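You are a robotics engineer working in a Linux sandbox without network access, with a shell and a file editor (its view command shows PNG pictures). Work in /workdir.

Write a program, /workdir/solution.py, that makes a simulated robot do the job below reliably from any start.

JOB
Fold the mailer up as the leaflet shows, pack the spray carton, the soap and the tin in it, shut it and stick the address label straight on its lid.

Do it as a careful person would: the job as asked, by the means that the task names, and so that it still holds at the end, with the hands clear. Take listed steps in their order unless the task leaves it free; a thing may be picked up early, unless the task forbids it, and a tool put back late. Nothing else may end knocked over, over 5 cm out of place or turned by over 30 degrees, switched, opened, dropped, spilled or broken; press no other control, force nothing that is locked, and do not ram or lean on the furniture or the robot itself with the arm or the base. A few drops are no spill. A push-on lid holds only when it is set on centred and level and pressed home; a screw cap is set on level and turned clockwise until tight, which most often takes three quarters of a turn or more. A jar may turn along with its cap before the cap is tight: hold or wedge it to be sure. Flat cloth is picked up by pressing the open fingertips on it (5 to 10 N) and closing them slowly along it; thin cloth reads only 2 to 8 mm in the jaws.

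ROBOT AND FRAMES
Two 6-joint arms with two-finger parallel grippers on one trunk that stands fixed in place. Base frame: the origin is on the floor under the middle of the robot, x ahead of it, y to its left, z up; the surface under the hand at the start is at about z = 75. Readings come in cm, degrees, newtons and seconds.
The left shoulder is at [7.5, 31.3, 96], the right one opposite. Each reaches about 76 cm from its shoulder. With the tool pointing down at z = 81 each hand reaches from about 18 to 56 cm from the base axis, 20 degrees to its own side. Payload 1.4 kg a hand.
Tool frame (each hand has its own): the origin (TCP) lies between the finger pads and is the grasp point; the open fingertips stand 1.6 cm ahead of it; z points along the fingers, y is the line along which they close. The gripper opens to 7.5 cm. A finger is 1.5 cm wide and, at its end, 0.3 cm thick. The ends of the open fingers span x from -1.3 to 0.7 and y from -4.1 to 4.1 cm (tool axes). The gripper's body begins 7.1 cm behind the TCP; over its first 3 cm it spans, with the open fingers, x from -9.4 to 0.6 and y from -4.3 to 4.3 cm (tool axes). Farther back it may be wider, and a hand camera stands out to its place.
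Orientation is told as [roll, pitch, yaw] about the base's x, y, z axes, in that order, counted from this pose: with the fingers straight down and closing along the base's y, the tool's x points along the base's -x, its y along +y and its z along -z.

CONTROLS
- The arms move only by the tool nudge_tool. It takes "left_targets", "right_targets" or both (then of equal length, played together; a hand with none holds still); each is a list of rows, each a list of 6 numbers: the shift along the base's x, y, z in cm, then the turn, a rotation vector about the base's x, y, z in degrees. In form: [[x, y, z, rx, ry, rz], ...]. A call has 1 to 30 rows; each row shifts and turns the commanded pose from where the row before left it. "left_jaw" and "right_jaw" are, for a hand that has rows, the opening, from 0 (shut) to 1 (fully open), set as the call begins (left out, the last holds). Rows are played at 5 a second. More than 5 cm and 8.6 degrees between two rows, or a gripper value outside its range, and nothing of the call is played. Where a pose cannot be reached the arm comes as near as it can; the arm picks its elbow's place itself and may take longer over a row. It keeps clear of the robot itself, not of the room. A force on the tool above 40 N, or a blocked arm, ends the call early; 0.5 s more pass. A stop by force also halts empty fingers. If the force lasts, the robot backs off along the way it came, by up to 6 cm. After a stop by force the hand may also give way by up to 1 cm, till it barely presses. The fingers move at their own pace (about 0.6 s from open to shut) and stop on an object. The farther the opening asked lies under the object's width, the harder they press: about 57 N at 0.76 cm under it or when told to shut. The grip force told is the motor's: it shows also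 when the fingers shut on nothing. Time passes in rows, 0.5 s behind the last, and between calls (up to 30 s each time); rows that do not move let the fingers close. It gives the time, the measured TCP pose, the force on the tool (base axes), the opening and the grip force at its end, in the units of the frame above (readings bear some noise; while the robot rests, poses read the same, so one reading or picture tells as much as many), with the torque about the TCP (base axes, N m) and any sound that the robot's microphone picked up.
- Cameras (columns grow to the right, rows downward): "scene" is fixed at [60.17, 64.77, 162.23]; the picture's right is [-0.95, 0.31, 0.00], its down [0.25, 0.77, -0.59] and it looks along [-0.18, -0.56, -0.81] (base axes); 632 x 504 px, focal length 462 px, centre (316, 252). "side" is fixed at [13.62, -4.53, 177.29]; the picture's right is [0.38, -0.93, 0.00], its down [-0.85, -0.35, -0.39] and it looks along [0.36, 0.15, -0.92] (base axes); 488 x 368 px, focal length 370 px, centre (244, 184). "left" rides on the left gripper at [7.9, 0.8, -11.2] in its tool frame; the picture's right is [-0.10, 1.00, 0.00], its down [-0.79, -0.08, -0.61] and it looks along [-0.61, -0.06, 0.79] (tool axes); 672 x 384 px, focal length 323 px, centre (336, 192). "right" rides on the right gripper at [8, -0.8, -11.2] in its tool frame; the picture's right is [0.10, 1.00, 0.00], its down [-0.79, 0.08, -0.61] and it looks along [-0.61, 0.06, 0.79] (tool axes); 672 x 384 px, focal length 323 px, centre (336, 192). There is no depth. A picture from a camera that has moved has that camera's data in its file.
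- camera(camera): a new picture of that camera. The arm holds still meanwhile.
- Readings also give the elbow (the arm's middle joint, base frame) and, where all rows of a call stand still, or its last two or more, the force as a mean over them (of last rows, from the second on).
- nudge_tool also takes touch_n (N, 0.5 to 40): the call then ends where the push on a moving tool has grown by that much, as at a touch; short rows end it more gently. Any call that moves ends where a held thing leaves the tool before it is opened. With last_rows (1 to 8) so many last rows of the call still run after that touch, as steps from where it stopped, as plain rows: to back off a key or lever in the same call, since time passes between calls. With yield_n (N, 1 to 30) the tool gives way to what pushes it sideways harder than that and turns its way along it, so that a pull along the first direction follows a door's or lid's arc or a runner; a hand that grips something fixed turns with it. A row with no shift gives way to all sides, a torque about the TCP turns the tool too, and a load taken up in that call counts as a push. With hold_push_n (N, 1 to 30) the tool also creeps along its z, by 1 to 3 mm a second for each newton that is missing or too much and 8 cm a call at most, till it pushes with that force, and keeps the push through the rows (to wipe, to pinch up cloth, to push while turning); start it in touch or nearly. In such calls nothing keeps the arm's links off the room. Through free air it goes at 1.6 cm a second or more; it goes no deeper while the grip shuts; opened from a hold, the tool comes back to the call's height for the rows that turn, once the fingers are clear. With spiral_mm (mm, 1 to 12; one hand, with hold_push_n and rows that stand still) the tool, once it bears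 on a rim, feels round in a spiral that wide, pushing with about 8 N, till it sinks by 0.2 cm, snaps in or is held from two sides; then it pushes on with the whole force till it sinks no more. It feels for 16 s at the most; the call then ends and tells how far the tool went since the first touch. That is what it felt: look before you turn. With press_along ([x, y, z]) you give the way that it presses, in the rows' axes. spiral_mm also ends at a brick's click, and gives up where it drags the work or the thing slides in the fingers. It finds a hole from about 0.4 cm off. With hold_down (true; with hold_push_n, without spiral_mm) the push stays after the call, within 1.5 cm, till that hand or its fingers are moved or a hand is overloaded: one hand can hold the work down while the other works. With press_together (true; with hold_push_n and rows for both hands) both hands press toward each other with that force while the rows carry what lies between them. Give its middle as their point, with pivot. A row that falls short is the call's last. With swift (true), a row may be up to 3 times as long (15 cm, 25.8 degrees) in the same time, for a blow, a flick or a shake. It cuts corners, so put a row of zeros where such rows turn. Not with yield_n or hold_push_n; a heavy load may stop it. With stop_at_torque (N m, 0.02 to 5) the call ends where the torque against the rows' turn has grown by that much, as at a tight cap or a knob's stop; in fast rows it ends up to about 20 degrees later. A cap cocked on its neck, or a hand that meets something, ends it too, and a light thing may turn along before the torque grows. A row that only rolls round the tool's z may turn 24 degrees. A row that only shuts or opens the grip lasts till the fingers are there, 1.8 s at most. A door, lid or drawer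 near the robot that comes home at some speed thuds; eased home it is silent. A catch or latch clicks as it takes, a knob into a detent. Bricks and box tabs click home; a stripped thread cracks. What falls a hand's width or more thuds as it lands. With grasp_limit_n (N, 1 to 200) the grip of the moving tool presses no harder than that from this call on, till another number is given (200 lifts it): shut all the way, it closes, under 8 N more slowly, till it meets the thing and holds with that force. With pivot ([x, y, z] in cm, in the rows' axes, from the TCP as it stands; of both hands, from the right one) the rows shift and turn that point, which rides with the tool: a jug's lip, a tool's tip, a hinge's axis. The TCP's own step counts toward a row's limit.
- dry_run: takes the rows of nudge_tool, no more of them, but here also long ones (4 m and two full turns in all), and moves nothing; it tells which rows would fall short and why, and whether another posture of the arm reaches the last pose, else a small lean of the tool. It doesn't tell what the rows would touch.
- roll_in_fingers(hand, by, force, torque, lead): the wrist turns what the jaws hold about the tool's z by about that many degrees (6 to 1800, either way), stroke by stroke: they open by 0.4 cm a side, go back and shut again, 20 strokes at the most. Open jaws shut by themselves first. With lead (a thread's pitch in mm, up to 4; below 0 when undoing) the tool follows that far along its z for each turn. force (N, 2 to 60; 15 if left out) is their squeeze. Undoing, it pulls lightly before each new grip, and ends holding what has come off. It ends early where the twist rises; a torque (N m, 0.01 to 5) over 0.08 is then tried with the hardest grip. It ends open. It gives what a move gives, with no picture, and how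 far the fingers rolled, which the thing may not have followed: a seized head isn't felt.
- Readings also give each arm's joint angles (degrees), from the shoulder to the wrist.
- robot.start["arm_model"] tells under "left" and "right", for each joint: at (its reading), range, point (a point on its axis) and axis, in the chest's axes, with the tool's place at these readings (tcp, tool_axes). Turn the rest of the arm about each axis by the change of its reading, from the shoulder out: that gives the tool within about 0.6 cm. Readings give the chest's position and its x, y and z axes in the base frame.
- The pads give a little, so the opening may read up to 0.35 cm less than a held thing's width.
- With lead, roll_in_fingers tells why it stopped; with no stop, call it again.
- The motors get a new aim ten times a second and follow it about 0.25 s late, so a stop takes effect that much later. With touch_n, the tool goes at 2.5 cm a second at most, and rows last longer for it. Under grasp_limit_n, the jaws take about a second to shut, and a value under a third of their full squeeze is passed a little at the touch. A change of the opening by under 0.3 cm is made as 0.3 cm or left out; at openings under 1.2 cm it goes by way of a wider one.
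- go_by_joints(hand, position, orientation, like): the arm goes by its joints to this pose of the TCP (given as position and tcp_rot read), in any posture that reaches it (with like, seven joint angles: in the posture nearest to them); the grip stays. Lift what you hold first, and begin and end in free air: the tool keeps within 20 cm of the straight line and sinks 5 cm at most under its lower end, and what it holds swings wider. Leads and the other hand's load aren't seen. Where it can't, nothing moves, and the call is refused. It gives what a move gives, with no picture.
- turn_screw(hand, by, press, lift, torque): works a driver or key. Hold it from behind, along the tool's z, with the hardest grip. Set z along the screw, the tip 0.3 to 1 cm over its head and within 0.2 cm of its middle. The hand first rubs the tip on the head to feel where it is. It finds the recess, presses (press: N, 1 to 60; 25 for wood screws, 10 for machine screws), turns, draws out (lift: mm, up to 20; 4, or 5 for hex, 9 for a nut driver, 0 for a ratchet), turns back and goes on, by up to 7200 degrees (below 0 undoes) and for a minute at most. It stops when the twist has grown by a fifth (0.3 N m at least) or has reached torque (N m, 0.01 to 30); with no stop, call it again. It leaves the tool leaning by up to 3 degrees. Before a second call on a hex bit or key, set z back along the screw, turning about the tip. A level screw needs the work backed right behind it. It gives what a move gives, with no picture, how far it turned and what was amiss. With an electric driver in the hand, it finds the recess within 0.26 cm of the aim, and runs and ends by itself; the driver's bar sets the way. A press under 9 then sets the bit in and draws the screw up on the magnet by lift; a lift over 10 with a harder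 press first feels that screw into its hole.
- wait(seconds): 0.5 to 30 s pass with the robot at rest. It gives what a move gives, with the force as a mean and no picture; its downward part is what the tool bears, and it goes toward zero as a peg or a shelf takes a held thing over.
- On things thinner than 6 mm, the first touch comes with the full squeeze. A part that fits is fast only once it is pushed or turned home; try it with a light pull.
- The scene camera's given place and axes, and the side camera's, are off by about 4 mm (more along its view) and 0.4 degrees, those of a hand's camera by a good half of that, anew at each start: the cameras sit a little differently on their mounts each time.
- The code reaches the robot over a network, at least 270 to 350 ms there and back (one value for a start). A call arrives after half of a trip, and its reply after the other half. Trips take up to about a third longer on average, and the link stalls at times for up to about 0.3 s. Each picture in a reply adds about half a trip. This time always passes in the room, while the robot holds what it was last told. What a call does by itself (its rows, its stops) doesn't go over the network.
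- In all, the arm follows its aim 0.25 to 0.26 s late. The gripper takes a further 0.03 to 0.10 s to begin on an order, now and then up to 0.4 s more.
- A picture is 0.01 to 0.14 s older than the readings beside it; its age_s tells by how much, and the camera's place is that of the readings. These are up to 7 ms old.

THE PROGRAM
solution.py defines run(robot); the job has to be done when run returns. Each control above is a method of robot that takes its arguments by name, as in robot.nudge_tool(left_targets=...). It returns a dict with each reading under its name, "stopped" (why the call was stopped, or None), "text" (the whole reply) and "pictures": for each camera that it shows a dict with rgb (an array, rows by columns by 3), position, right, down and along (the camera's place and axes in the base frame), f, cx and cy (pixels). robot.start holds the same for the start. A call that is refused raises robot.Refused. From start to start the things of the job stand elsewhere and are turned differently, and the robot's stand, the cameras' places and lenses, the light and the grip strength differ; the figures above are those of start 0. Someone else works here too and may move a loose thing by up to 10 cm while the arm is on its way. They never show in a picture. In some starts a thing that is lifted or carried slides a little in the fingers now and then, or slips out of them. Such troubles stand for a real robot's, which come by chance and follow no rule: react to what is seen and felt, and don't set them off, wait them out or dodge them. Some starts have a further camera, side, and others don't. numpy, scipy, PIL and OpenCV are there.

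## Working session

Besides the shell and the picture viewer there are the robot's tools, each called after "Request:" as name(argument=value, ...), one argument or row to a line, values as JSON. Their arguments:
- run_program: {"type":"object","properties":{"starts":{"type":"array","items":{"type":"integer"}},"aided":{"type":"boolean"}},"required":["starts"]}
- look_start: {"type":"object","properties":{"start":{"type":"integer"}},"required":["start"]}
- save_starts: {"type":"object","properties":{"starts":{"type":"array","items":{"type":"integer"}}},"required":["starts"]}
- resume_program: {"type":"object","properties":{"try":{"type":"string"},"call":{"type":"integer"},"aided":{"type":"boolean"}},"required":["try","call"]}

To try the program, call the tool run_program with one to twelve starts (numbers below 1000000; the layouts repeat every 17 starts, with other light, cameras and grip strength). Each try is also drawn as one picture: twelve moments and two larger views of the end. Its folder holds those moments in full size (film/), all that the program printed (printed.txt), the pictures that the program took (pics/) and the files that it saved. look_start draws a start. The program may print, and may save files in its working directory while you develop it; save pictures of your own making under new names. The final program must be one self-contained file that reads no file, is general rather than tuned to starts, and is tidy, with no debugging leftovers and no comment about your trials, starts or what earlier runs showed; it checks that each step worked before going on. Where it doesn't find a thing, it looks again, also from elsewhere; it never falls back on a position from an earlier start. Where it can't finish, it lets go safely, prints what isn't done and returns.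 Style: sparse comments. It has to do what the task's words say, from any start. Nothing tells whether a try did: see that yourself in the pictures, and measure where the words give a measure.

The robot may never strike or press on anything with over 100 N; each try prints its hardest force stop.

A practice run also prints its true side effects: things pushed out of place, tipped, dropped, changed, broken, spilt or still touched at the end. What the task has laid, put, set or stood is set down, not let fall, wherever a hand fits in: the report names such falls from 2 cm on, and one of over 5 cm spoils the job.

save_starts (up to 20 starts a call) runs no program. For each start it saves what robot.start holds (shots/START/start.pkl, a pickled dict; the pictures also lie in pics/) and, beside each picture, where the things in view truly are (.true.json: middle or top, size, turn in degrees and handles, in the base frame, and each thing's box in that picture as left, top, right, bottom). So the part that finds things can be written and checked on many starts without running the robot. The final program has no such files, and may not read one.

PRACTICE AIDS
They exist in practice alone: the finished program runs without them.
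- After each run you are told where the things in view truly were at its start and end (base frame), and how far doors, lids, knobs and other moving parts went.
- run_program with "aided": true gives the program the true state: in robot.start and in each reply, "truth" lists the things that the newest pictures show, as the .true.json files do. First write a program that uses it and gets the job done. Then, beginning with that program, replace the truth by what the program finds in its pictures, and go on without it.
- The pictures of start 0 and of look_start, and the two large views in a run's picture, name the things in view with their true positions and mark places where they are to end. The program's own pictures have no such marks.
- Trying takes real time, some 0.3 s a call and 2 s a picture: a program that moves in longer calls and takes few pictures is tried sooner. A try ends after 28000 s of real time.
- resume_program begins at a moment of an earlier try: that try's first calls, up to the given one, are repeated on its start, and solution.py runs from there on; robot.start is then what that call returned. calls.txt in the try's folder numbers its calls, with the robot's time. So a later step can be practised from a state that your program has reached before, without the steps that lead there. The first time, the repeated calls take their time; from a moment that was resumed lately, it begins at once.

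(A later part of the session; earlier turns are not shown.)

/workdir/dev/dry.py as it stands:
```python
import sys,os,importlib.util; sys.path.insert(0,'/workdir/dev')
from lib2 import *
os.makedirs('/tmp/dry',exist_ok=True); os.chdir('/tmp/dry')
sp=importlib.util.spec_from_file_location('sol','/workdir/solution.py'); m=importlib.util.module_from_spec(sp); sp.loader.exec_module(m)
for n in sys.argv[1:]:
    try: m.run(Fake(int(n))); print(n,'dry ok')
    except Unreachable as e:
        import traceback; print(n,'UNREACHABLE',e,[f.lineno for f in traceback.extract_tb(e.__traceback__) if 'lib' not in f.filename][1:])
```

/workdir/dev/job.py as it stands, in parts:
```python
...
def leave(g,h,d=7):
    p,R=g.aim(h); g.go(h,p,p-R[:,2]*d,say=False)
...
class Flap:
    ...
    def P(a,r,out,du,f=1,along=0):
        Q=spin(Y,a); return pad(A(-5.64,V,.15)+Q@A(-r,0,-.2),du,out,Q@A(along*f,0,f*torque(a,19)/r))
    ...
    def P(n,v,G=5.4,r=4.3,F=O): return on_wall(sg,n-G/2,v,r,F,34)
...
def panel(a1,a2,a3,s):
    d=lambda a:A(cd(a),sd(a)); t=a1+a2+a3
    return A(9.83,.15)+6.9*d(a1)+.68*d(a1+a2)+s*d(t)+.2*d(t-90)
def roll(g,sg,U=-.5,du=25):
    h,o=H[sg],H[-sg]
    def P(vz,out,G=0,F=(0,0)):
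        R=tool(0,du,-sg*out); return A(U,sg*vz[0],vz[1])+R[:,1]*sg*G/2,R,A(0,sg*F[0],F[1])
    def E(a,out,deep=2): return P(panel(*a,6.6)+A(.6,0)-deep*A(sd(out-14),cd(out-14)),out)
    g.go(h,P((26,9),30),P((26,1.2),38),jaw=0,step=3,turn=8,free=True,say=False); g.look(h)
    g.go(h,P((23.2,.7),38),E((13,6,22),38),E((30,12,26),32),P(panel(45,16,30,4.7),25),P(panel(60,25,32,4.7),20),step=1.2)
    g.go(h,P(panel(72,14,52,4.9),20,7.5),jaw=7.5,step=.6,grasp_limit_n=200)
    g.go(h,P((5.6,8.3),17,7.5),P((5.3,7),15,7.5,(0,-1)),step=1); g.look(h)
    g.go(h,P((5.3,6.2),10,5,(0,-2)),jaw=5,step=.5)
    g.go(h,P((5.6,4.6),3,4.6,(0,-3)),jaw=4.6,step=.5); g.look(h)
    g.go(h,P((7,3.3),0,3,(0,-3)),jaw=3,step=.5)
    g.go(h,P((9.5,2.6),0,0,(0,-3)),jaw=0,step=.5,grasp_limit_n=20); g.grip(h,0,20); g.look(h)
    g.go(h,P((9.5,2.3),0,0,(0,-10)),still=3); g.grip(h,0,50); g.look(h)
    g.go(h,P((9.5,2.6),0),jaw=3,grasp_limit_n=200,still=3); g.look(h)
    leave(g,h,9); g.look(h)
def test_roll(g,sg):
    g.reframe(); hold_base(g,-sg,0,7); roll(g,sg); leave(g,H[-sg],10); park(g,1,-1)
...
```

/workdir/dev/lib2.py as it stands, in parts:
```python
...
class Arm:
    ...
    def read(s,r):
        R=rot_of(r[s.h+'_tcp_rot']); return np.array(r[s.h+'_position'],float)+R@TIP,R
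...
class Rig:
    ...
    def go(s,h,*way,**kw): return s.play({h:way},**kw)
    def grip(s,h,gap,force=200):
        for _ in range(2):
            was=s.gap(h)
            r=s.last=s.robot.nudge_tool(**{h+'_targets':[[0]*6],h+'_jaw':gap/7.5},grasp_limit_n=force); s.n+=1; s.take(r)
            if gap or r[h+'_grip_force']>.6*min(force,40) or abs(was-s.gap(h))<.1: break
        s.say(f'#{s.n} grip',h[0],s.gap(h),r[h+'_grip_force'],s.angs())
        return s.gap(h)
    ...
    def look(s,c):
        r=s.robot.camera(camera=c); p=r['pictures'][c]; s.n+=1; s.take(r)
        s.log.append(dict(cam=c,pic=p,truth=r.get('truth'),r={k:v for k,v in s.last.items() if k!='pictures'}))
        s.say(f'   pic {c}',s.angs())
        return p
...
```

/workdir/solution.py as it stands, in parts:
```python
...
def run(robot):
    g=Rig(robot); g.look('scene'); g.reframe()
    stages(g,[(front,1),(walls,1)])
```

```bash
cd /workdir; tail -n +22 $(ls -dt runs/*|head -1)/o.txt | grep -v '\] e.*| $' | head -c 7000; python3 dev/mont.py last 4 0.6 6:
```

```text
#24 r [-6.5 -4.5  4.4] e [ 0.  -0.2 -0.4] F [ 0 -2  2] g 0.23 | @=(38.5, 7.1, 75.2, 2, 0)
#25 r [-6.5 -4.5  4.4] e [-0.2 -0.2 -0.6] F [ 1 -1 11] g 0.23 | @=(38.5, 7.1, 75.1, 2, 0) fwa=79
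   pic left 
#28 l [-5.8 10.2  4.5] e [0.1 0.  0.1] F [-4  3  0] g 5.42 | @=(38.7, 7.0, 75.2, 1, 0) lfea=89
#29 l [-5.3  7.8  4.6] e [ 0.9 -1.1  0.7] F [-3  3  1] g 4.23 | lfea=124
#30 l [-6.4  7.   4.4] e [ 0.8 -0.2  0.6] F [2 0 0] g 0.67 | @=(38.9, 6.9, 75.2, 0, 0) lfea=172
#31 grip l 0.67 36.8 
#34 r [-6.9 -7.4 12.1] e [-0.3 -0.3 -0.1] F [ 2  3 -1] g 4.23 | fwa=78
   pic right 
#37 r [ -5.8 -10.2   4.5] e [0.5 0.1 0.1] F [-4 -5  2] g 5.45 | @=(39.4, 7.3, 75.2, 3, 0) fwa=75 rfea=77
#38 r [-5.3 -7.8  4.6] e [-0.   0.6  0. ] F [-2 -4  1] g 4.26 | rfea=124
#39 r [-6.4 -7.   4.4] e [ 0.6  0.  -0. ] F [3 0 0] g 0.61 | fwa=77 rfea=172
#40 grip r 0.52 27.0 fwa=78
#42 l [-5.5  7.   4.6] e [ 0.1  0.5 -0. ] F [-4  0  0] g 4.15 | lfea=139
#43 l [-6.9 10.  12.1] e [ 0.2 -0.1  0.4] F [ 2  0 -1] g 4.15 | lfea=104
#45 l [1.  5.  0.3] e [-0.3  0.3 -0.4] F [ 1  0 21] g 0.0 | @=(39.4, 7.3, 75.1, 3, 0)
#46 r [-5.5 -7.   4.6] e [-0.4 -0.5 -0.5] F [-3 -2  2] g 4.23 | fwa=67 rfea=122
#47 r [ -6.9 -10.   12.1] e [-0.  0. -0.] F [ 0  1 -1] g 4.21 | fwa=69 rfea=103
   pic left 
== walls [1] after call 50
#52 r [ 1.  -1.   0.3] e [-0.   0.1 -0.1] F [-2 -2 25] g 0.0 | @=(39.3, 7.3, 75.1, 3, 0) fwa=77 li=0 rfea=118 rwto=6
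   pic left 
#56 grip l 0.26 14.1 lbea=90
#57 l [4.7 9.5 4.9] e [-0.1  0.2 -0.2] F [ 9 -1 -2] g 0.29 | bwa=59 lbea=91
#58 grip l 0.23 32.3 
#59 l [3.  9.5 4.2] e [-0.3  0.5 -0.4] F [6 1 0] g 0.23 | @=(39.0, 7.5, 75.1, 5, 0) bwa=81 fwa=76 lbea=89 rfea=119
#61 l [3.4 9.5 4.5] e [-0.1  0.2  0.2] F [-1  1 -2] g 0.23 | @=(38.9, 7.0, 75.7, 3, 3) bwa=73 fwa=68 lbea=90 lowa=1 rfea=98
#62 r [-0.  -9.6  8.5] e [-0.2 -0.3 -0.6] F [0 1 0] g 7.51 | @=(39.4, 6.8, 75.6, 6, 3) lbea=88 rfea=84 rlwi=1
   pic right 
#64 r [-0.  -9.6  6.5] e [ 0.1 -0.   0.5] F [ 3  0 14] g 7.48 | @=(39.4, 6.8, 75.4, 6, 3) lbea=87 rfea=89 rowa=1
#65 grip l 3.02 0.0 @=(39.5, 6.8, 75.2, 6, 0) bwa=33 lowa=0 rfea=90
   pic right rfea=91
#67 r [-0.  -9.6  6. ] e [-3.2 -2.7 -4.6] F [-2 -2  0] g 4.99 | @=(37.7, 7.2, 75.8, -3, 6) lfea=103 rfea=96 rowa=0
   pic right 
   pic left fwa=75
#72 l [-0.5 11.4 11.1] e [-0.   0.3  0.1] F [ 0  1 -1] g 0.0 | @=(37.0, 2.2, 76.4, 1, 8) fwa=69 liwa=45 lowa=28 lwto=13 rbea=101 rfea=146 rowa=4 rwto=7
#73 l [-0.5 12.   9.5] e [0.4 0.3 0.1] F [0 0 2] g 7.48 | @=(37.0, 0.8, 75.8, 1, 7) bwa=32 fwa=67 liwa=38 lowa=47 lwto=10 rbea=104 rowa=2
#74 l [-0.5  8.9  6. ] e [-0.2  0.2 -0.3] F [1 2 3] g 7.48 | @=(35.7, -3.3, 75.8, 4, 7) bwa=34 lowa=42 rbea=96 rfea=103
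   pic left 
#76 l [-0.5  7.8  5.8] e [-0.5  0.3 -0.6] F [-3  3  2] g 4.99 | @=(35.7, -3.5, 75.6, 5, 5) bwa=33 liwa=44 lowa=40 lwto=12 rowa=5
#77 l [-0.5  7.9  4.5] e [-1.   0.6 -0.8] F [-3  4  2] g 4.58 | @=(36.7, -5.1, 75.5, 7, 2) liwa=52 lowa=28 lwto=14 rowa=4
   pic left 
#79 l [-0.5  8.5  3.3] e [-1.1  0.5 -0.6] F [0 1 4] g 2.96 | bwa=34 liwa=58 lowa=18 lwto=13
#80 l [-0.5  9.5  2.6] e [-1.1  0.6 -0.8] F [1 0 2] g 1.1 | liwa=50 lowa=14 lwto=9
#82 grip l 0.0 10.8 liwa=42 lowa=16 lwto=6 rowa=3
   pic left 
#84 l [-0.5  9.5  2.3] e [-2.8  1.3 -2. ] F [1 0 2] g 0.0 | @=(36.9, -6.2, 75.5, 10, 2) bwa=35 liwa=30 lowa=15 lwto=3 rowa=0
#85 grip l 0.0 10.7 
   pic left 
#87 l [-0.5  9.5  2.6] e [-0.4  0.4  0.1] F [-1  0 -1] g 2.99 | @=(37.1, -7.3, 75.6, 12, 3) bwa=36 liwa=34 lowa=22 lwto=4
   pic left 
   pic left bwa=37 liwa=28 lowa=21 lwto=2
   pic scene rlwi=2
/workdir/runs/040_start3 12
```

View /tmp/m.png

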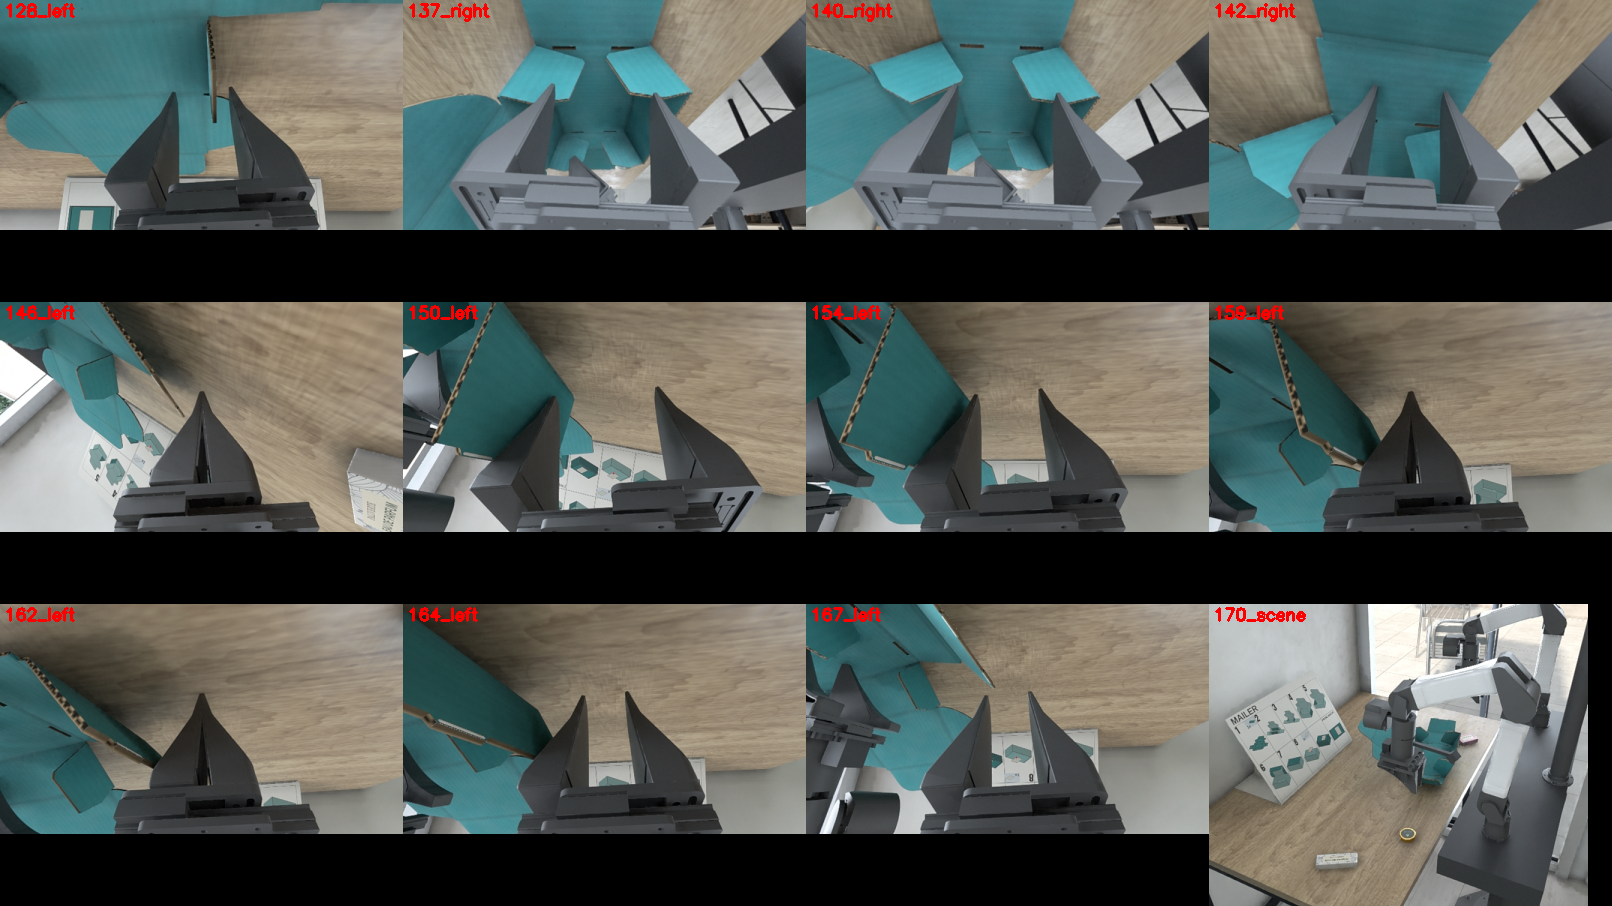

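```bash
cd /workdir; python3 - <<'E'
s=open('dev/job.py').read()
i=s.index("    g.go(h,P(panel(72,14,52,4.9),20,7.5)"); j=s.index("def test_roll")
s=s[:i]+'''    g.go(h,P(panel(68,14,52,4.9),20,7.5),jaw=7.5,step=.6,grasp_limit_n=200)
    g.go(h,P((6.4,8.4),17,7.5),P((6,7),15,7.5),step=1)
    g.go(h,P((5.8,6.2),10,5,(0,-1)),jaw=5,step=.5)
    g.go(h,P((6,4.8),3,4.4,(0,-2)),jaw=4.4,step=.5)
    for G in (3.4,2.6,2.1,1.7,1.3): g.go(h,P((10.1-G,3.6),0,G,(0,-1)),jaw=G,step=.4)
    g.look(h); g.grip(h,0,15); g.grip(h,0,40); g.look(h)
    g.go(h,P((9.5,3),0,0,(0,-10)),still=3); g.look(h)
    g.go(h,P((9.5,3.6),0),jaw=3,grasp_limit_n=200,still=3); g.look(h)
    leave(g,h,9); g.look(h)
'''+s[j:]
open('dev/job.py','w').write(s)
E
sed -i 's/\[(front,1),(walls,1)\]/[(test_roll,1)]/' solution.py; cat solution.py
AT=38,8 python3 dev/dry.py 3
```

```text
import sys; sys.path.insert(0,'/workdir/dev')
from job import *
def run(robot):
    g=Rig(robot); g.look('scene'); g.reframe()
    stages(g,[(test_roll,1)])
3 dry ok
```

Request:
resume_program(
  try="027_start3",
  call=43,
  aided=true,
)

```text
start 3: the program ran to its end; ended at 153 s after 28 calls; force stops 0; side effects: none; picture: runs/041_start3/film.png
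truly, at the start (base frame, cm): mailer middle [40.2, 9.3, 75.1], turned -89.0 degrees; spray carton middle [42.0, 47.9, 75.9], turned -149.0 degrees; mailer inside top [40.6, 9.3, 75.3], turned -89.0 degrees; soap middle [31.4, -19.2, 75.8], turned 57.0 degrees; tin middle [29.3, 31.5, 75.8], turned 24.0 degrees; address label middle [54.8, -23.6, 82.5], turned -67.0 degrees; mailer left front ear middle [30.9, 21.1, 75.1], turned to -0.0 degrees (shut 90.0, open 0.0); mailer right front ear middle [31.5, -2.9, 75.1], turned to -0.0 degrees (shut 90.0, open 0.0); mailer left outer wall middle [39.9, 22.6, 75.1], turned to -0.0 degrees (shut 90.0, open 0.0); mailer left wall top middle [39.8, 26.3, 75.1], turned to 0.0 degrees (shut 90.0, open 0.0); mailer left inner wall middle [39.7, 30.1, 75.1], turned to 0.0 degrees (shut 90.0, open 0.0); mailer front wall middle [31.1, 9.1, 75.1], turned to 0.0 degrees (shut 90.0, open 0.0); mailer right wall top middle [40.6, -7.8, 75.1], turned to 0.0 degrees (shut 90.0, open 0.0); mailer right outer wall middle [40.5, -4.0, 75.1], turned to -0.0 degrees (shut 90.0, open 0.0); mailer right inner wall middle [40.6, -11.5, 75.1], turned to 0.0 degrees (shut 90.0, open 0.0); mailer left back ear middle [48.9, 21.5, 75.1], turned to 0.0 degrees (shut 90.0, open 0.0)
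truly, at the end (base frame, cm): mailer middle [38.0, 8.0, 75.1], turned -89.0 degrees; spray carton middle [42.0, 47.9, 75.9], turned -149.0 degrees; mailer inside top [38.4, 8.0, 75.3], turned -89.0 degrees; soap middle [31.4, -19.2, 75.8], turned 57.0 degrees; tin middle [29.3, 31.5, 75.8], turned 24.0 degrees; address label middle [54.8, -23.6, 82.5], turned -67.0 degrees; mailer left inner wall middle [37.8, 19.8, 85.8], turned to 21.7 degrees (shut 90.0, open 0.0); mailer left wall top middle [37.8, 20.0, 82.1], turned to 2.3 degrees (shut 90.0, open 0.0); mailer left front ear middle [28.8, 19.8, 75.2], turned to 0.0 degrees (shut 90.0, open 0.0); mailer left outer wall middle [37.8, 18.9, 78.5], turned to 72.2 degrees (shut 90.0, open 0.0); mailer right inner wall middle [38.5, -12.6, 76.3], turned to 12.7 degrees (shut 90.0, open 0.0); mailer right wall top middle [38.4, -9.1, 75.2], turned to 6.1 degrees (shut 90.0, open 0.0); mailer right front ear middle [29.3, -4.2, 75.2], turned to 0.2 degrees (shut 90.0, open 0.0); mailer right outer wall middle [38.3, -5.3, 75.2], turned to 0.1 degrees (shut 90.0, open 0.0); mailer left back ear middle [46.8, 17.5, 77.7], turned to 95.6 degrees (shut 90.0, open 0.0); mailer front wall middle [29.0, 7.8, 75.2], turned to 0.0 degrees (shut 90.0, open 0.0)
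truly, parts that move: mailer left front ear turns from 90 (shut) to 0 (open) degrees: -0 at the start, -0 to -0 on the way, 0 at the end; mailer right front ear turns from 90 (shut) to 0 (open) degrees: -0 at the start, -0 to 0.2 on the way, 0.2 at the end; mailer left outer wall turns from 90 (shut) to 0 (open) degrees: -0 at the start, -0 to 135.3 on the way, 72.2 at the end; mailer left wall top turns from 90 (shut) to 0 (open) degrees: 0 at the start, 0 to 13.9 on the way, 2.3 at the end; mailer left inner wall turns from 90 (shut) to 0 (open) degrees: 0 at the start, 0 to 47.6 on the way, 21.7 at the end; mailer front wall turns from 90 (shut) to 0 (open) degrees: 0 at the start, 0 to 0 on the way, 0 at the end; mailer right wall top turns from 90 (shut) to 0 (open) degrees: 0 at the start, 0 to 6.2 on the way, 6.1 at the end; mailer right outer wall turns from 90 (shut) to 0 (open) degrees: -0 at the start, -0 to 0.2 on the way, 0.1 at the end
```

```bash
cd /workdir; cat $(ls -dt runs/*|head -1)/o.txt | grep -v '\] e.*| $' | head -c 7000; python3 dev/mont.py last 3 0.6 2:
```

```text
   pic scene @=(38.0, 8.0, 75.1, 1, 0) lbea=96 liwa=20 lwto=1 riwa=13 rwto=6
== test_roll [1] after call 1
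#3 r [-0.  -7.   0.3] e [-0.5 -0.6  0.2] F [-1 -4 24] g 0.0 | rbea=96
   pic left 
#6 l [-0.5 11.4 11.1] e [0.4 0.4 0.4] F [ 0  3 -1] g 0.0 | liwa=48 lowa=55 lwto=14
#7 l [-0.5 12.8  9.6] e [0.6 0.2 0.4] F [1 0 3] g 7.51 | liwa=40 lowa=73 lwto=10
#8 l [-0.5  9.6  6. ] e [ 0.9 -0.3  0.6] F [2 0 2] g 7.51 | liwa=35 lowa=109 lwto=9
#9 l [-0.5  8.3  5.8] e [0.5 0.  0.1] F [-3  2  1] g 4.99 | liwa=26 lowa=122 lwto=5
#10 l [-0.5  8.2  4.7] e [ 0.2 -0.2 -0.1] F [-2  3  2] g 4.41 | liwa=23 lowa=134 lwto=3
#11 l [-0.5  8.4  3.6] e [0.  0.2 0. ] F [-2  2  1] g 3.39 | liwa=22 lowa=135 lwto=2
#12 l [-0.5  8.8  3.6] e [0.1 0.3 0.2] F [ 2 -1  0] g 2.58 | lowa=128
#13 l [-0.5  9.1  3.6] e [0.1 0.3 0.2] F [ 3 -1  0] g 2.09 | lowa=122
#14 l [-0.5  9.2  3.6] e [0.2 0.3 0.2] F [ 3 -1  0] g 1.68 | lowa=118
#15 l [-0.5  9.5  3.6] e [0.2 0.4 0.3] F [ 3 -1  0] g 1.28 | lowa=111
   pic left 
#17 grip l 0.0 41.7 lowa=102
#18 grip l 0.0 42.0 
   pic left 
#20 l [-0.5  9.5  3. ] e [-2.7  1.5 -1.9] F [0 0 1] g 0.0 | lowa=104
   pic left 
#22 l [-0.5  9.5  3.6] e [-1.1  1.3 -0.3] F [ 0  2 -1] g 2.99 | lowa=112
   pic left 
   pic left lowa=91
   pic scene lowa=72
/workdir/runs/041_start3 6
```

View /tmp/m.png

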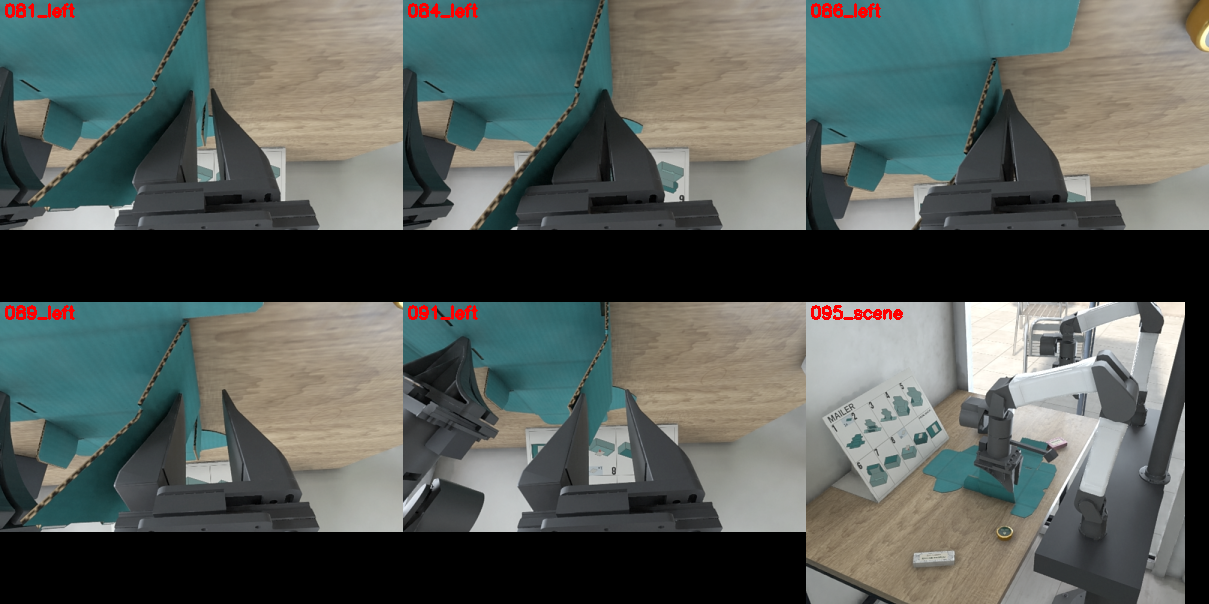

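```bash
cd /workdir; ls dev; wc -l dev/*.py; cat dev/lib2.py
```

```text
__pycache__
calib.py
dry.py
e1.py
e10.py
e11.py
e12.py
e13.py
e14.py
e15.py
e2.py
e3.py
e4.py
e5.py
e6.py
e7.py
e8.py
e9.py
errmodel.py
job.py
job_old.py
kin.py
lay.py
lib0.py
lib1.py
lib2.py
mont.py
reach.py
rect.py
   63 dev/calib.py
    8 dev/dry.py
   19 dev/e1.py
   26 dev/e10.py
   27 dev/e11.py
   31 dev/e12.py
   32 dev/e13.py
   36 dev/e14.py
   42 dev/e15.py
   29 dev/e2.py
   19 dev/e3.py
   18 dev/e4.py
   23 dev/e5.py
   35 dev/e6.py
   20 dev/e7.py
   23 dev/e8.py
   26 dev/e9.py
   47 dev/errmodel.py
  153 dev/job.py
  100 dev/job_old.py
   42 dev/kin.py
   30 dev/lay.py
   38 dev/lib0.py
  116 dev/lib1.py
  152 dev/lib2.py
   21 dev/mont.py
   21 dev/reach.py
   43 dev/rect.py
 1240 total
import numpy as np, pickle, cv2, re, copy
from scipy.spatial.transform import Rotation as Rot
np.set_printoptions(precision=2,suppress=True,linewidth=160)
R0=np.diag([-1.,1,-1]); IDX=[0,1,3,4,5,6]; TIP=np.array([.1,0,1.6]); TABLE=75.; KP=np.array([75,80,80,13,10.5,10])
X,Y,Z=np.eye(3); O=np.zeros(3)
class Unreachable(Exception): pass
def A(*a): return np.array(a,float)
def unit(v): v=np.asarray(v,float); return v/np.linalg.norm(v)
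def rot_of(rpy): return Rot.from_euler('xyz',rpy,degrees=True).as_matrix()@R0
def spin(a,deg):
    t=np.radians(deg); K=np.array([[0,-a[2],a[1]],[a[2],0,-a[0]],[-a[1],a[0],0]])
    return np.eye(3)+np.sin(t)*K+(1-np.cos(t))*K@K
def rz(a): return spin(Z,a)
def rotvec(R): return Rot.from_matrix(R).as_rotvec(degrees=True)
def rotmat(v): return Rot.from_rotvec(v,degrees=True).as_matrix()
def tool(yaw,du=0,dv=0):
    a,b=spin(Y,-du),spin(X,dv)
    return (a@b if abs(sd(yaw))>.7 else b@a)@rz(yaw)@R0
def sd(a): return np.sin(np.radians(a))
def cd(a): return np.cos(np.radians(a))
class Arm:
    def __init__(s,st,h,model,chest):
        m=model[h]; s.h=h
        s.at=np.array(m['at'])[IDX]; s.rng=np.array(m['range'])[IDX]
        s.pt=np.array(m['point'])[IDX]+chest; s.ax=np.array(m['axis'])[IDX]; s.ax/=np.linalg.norm(s.ax,axis=1)[:,None]
        s.R=Rot.from_matrix(np.array(m['tool_axes']).T).as_matrix(); s.tip=np.array(m['tcp'])+chest+s.R@TIP
        s.off=np.zeros(6); s.sync(st)
    def read(s,r):
        R=rot_of(r[s.h+'_tcp_rot']); return np.array(r[s.h+'_position'],float)+R@TIP,R
    def joints(s,r): return s.ik(*s.read(r),np.array(r[s.h+'_joint angles'])[IDX],-3)[0]
    def sync(s,r):
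        s.cmd=s.read(r); s.q=s.joints(r); s.des=s.fk(s.q+s.off)[:2]; s.lag=np.zeros(6); s.slip=O; s.F=O
    def fk(s,q):
        R=np.eye(3);t=O;P=[];W=[]
        for i in range(6):
            P.append(R@s.pt[i]+t);W.append(R@s.ax[i])
            Q=spin(s.ax[i],q[i]-s.at[i])
            t=R@(s.pt[i]-Q@s.pt[i])+t;R=R@Q
        return R@s.tip+t,R@s.R,np.array(P),np.array(W)
    def ik(s,p,R,q,margin=2):
        q=np.array(q,float)
        for _ in range(30):
            p0,Ra,P,W=s.fk(q)
            e=np.r_[p-p0,15*np.radians(rotvec(R@Ra.T))]
            if np.linalg.norm(e)<.005:break
            J=np.vstack([np.cross(W,p0-P).T,15*W.T])
            d=np.degrees(np.linalg.solve(J.T@J+.3*np.eye(6),J.T@e))
            q=np.clip(q+d*min(1,20/np.abs(d).max()),s.rng[:,0]+margin,s.rng[:,1]-margin)
        return q,np.linalg.norm(e)
    def plan(s,way,step,turn):
        out=[]; (p0,Ra),F0=s.des,s.F
        for p,R,F in way:
            rv=rotvec(R@Ra.T); n=int(max(np.linalg.norm(p-p0)/step,np.linalg.norm(rv)/turn,np.linalg.norm(F-F0)/3)-1e-6)+1
            out+=[(p0+(p-p0)*k/n,rotmat(rv*k/n)@Ra,F0+(F-F0)*k/n) for k in range(1,n+1)]
            p0,Ra,F0=p,R,F
        return out
    def row(s,p,R,F):
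        q,e=s.ik(p,R,s.q+s.off); q=q-s.off
        if e>.15: raise Unreachable(f'{s.h} {p} z{R[:,2]} q{q}')
        _,_,P,W=s.fk(q); band=A(.36,.45+.016*np.linalg.norm((P[3]-P[1])[:2]),.38,.5,.42,.42)
        s.lag=np.clip(s.lag+10*(q-s.q),-band,band); s.q,s.des,s.F=q,(p,R),F
        p,R=s.fk(q+s.lag+np.degrees(np.cross(W,(p-P)/100)@F/KP))[:2]; p=p+s.slip
        c,C=s.cmd[0]-s.cmd[1]@TIP,s.cmd[1]
        d=np.r_[p-R@TIP-c,rotvec(R@C.T)]; d/=max(1,np.linalg.norm(d[:3])/4.9,np.linalg.norm(d[3:])/8.5)
        C=rotmat(d[3:])@C; s.cmd=(c+d[:3]+C@TIP,C)
        return [float(x) for x in d]
    def true(s,r): return s.fk(s.joints(r)+s.off)[:2]
def short(n): return ''.join(w[0] for w in n.split()[1:-1])+n.split()[-1][:2]
class Rig:
    def __init__(s,robot):
        s.robot=robot; s.last=robot.start; s.log=[]; s.f=open('o.txt','w'); s.T={}; s.shown={}
        model=robot.start.get('arm_model') or pickle.load(open('/workdir/shots/0/start.pkl','rb'))['arm_model']
        s.arm={h:Arm(robot.start,h,model,A(0,0,96)) for h in('left','right')}; s.c=O; s.B=np.eye(3); s.n=0; s.take(robot.start)
    def take(s,r):
        for t in r.get('truth') or []: s.T[short(t['name']) if 'now' in t else t['name']]=t
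    def angs(s):
        new={k:round(t['now']) for k,t in s.T.items() if 'now' in t}
        if 'mailer' in s.T: m=s.T['mailer']; new['@']=(*m['centre'],round(m['yaw']+90),m['tilt'])
        out=' '.join(f'{k}={v}' for k,v in sorted(new.items()) if v!=s.shown.get(k,0)); s.shown=new
        return out
    def say(s,*a): print(*a,file=s.f); s.f.flush()
    def frame(s,c,ang): s.c=A(c[0],c[1],TABLE); s.B=rz(ang)
    def reframe(s): m=s.T['mailer']; s.frame(m['centre'],m['yaw']+90)
    def tip(s,h): return s.B.T@(s.arm[h].true(s.last)[0]-s.c)
    def aim(s,h): p,R=s.arm[h].des; return s.B.T@(p-s.c),s.B.T@R
    def gap(s,h): return s.last[h+'_finger_gap']
    def play(s,ways,jaw=None,step=2.5,turn=6,still=0,say=True,free=False,brace=None,**kw):
        plans={}
        for h,way in ways.items():
            W=[];R=s.aim(h)[1]
            for w in way:
                F=O
                if np.ndim(w[0]): w,R,F=w[0],(R if w[1] is None else w[1]),(w[2] if len(w)>2 else O)
                W.append((s.c+s.B@np.array(w,float),s.B@R,s.B@np.array(F,float)))
            plans[h]=s.arm[h].plan(W,step,turn)
        if brace:
            a=s.arm[brace]; plans[brace]=[(*a.des,A(-F[0],-F[1],a.F[2])) for _,_,F in plans[h]]
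        n=max(map(len,plans.values()))+still; arms={h:copy.copy(s.arm[h]) for h in plans}
        rows={h:[arms[h].row(*P[min(j,len(P)-1)]) for j in range(n)] for h,P in plans.items()}
        s.arm.update(arms); s.ok=True
        for i in range(0,n,30):
            k={h+'_targets':rows[h][i:i+30] for h in plans}
            if jaw is not None: k.update({h+'_jaw':(jaw[h] if isinstance(jaw,dict) else jaw)/7.5 for h in ways if not isinstance(jaw,dict) or h in jaw})
            r=s.last=s.robot.nudge_tool(**k,**kw); s.n+=1; s.take(r)
            extra=[l[:150] for l in r['text'].split('\n') if not re.match(r't:|left_|right_|chest|truth|stops so far|.*joints allow',l)]
            if extra: s.say('   !!',s.n,extra)
            if r['stopped'] or 'out of reach' in r['text']:
                for h in s.arm:
                    if h in plans or f'({h} hand)' in r['text']: s.arm[h].sync(r)
                s.ok=False; break
        for h in plans:
            a=s.arm[h]; e=s.aim(h)[0]-s.tip(h)
            if say: s.say(f"#{s.n}",h[0],np.round(s.aim(h)[0],1),'e',np.round(-e,1),'F',np.round(s.B.T@r[h+'_wrist_force']).astype(int),'g',r[h+'_finger_gap'],'|',s.angs())
            if free and np.linalg.norm(e)<1.5: a.slip=a.slip+.5*(s.B@e)
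        return r
    def go(s,h,*way,**kw): return s.play({h:way},**kw)
    def grip(s,h,gap,force=200):
        for _ in range(2):
            was=s.gap(h)
            r=s.last=s.robot.nudge_tool(**{h+'_targets':[[0]*6],h+'_jaw':gap/7.5},grasp_limit_n=force); s.n+=1; s.take(r)
            if gap or r[h+'_grip_force']>.6*min(force,40) or abs(was-s.gap(h))<.1: break
        s.say(f'#{s.n} grip',h[0],s.gap(h),r[h+'_grip_force'],s.angs())
        return s.gap(h)
    def wait(s,t): s.last=s.robot.wait(seconds=t); s.n+=1; s.take(s.last)
    def by(s,h,d,**kw): return s.go(h,s.aim(h)[0]+d,**kw)
    def look(s,c):
        r=s.robot.camera(camera=c); p=r['pictures'][c]; s.n+=1; s.take(r)
        s.log.append(dict(cam=c,pic=p,truth=r.get('truth'),r={k:v for k,v in s.last.items() if k!='pictures'}))
        s.say(f'   pic {c}',s.angs())
        return p
    def save(s): pickle.dump(s.log,open('log.pkl','wb'))
class Fake:
    class Refused(Exception): pass
    def __init__(s,n):
        import json,glob
        s.start=pickle.load(open(f'/workdir/shots/{n}/start.pkl','rb'))
        s.start['truth']=[t for f in glob.glob(f'/workdir/shots/{n}/pics/*.true.json') for t in json.load(open(f))['things']]
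        import os
        if os.environ.get('AT'):
            for t in s.start['truth']:
                if t['name']=='mailer': t['centre']=[*map(float,os.environ['AT'].split(',')),75.1]; t['yaw']=-90
        s.r=dict(s.start); s.arm={h:Arm(s.start,h,s.start['arm_model'],A(0,0,96)) for h in('left','right')}; s.r['text']='t:'; s.r['stopped']=None
    def nudge_tool(s,**k):
        r=s.r=dict(s.r)
        for h,a in s.arm.items():
            p,R=np.array(r[h+'_position']),rot_of(r[h+'_tcp_rot']); q=np.array(r[h+'_joint angles'])[IDX]
            for d in k.get(h+'_targets',[]): p=p+d[:3]; R=rotmat(d[3:])@R; q=a.ik(p+R@TIP,R,q,0)[0]
            r[h+'_position']=p; r[h+'_tcp_rot']=Rot.from_matrix(R@R0).as_euler('xyz',degrees=True); r[h+'_joint angles']=np.insert(q,2,0)
            if h+'_jaw' in k: r[h+'_finger_gap']=7.5*k[h+'_jaw']
        return r
    def camera(s,camera): return dict(s.r,pictures={camera:None})
    def wait(s,seconds): return s.r
```

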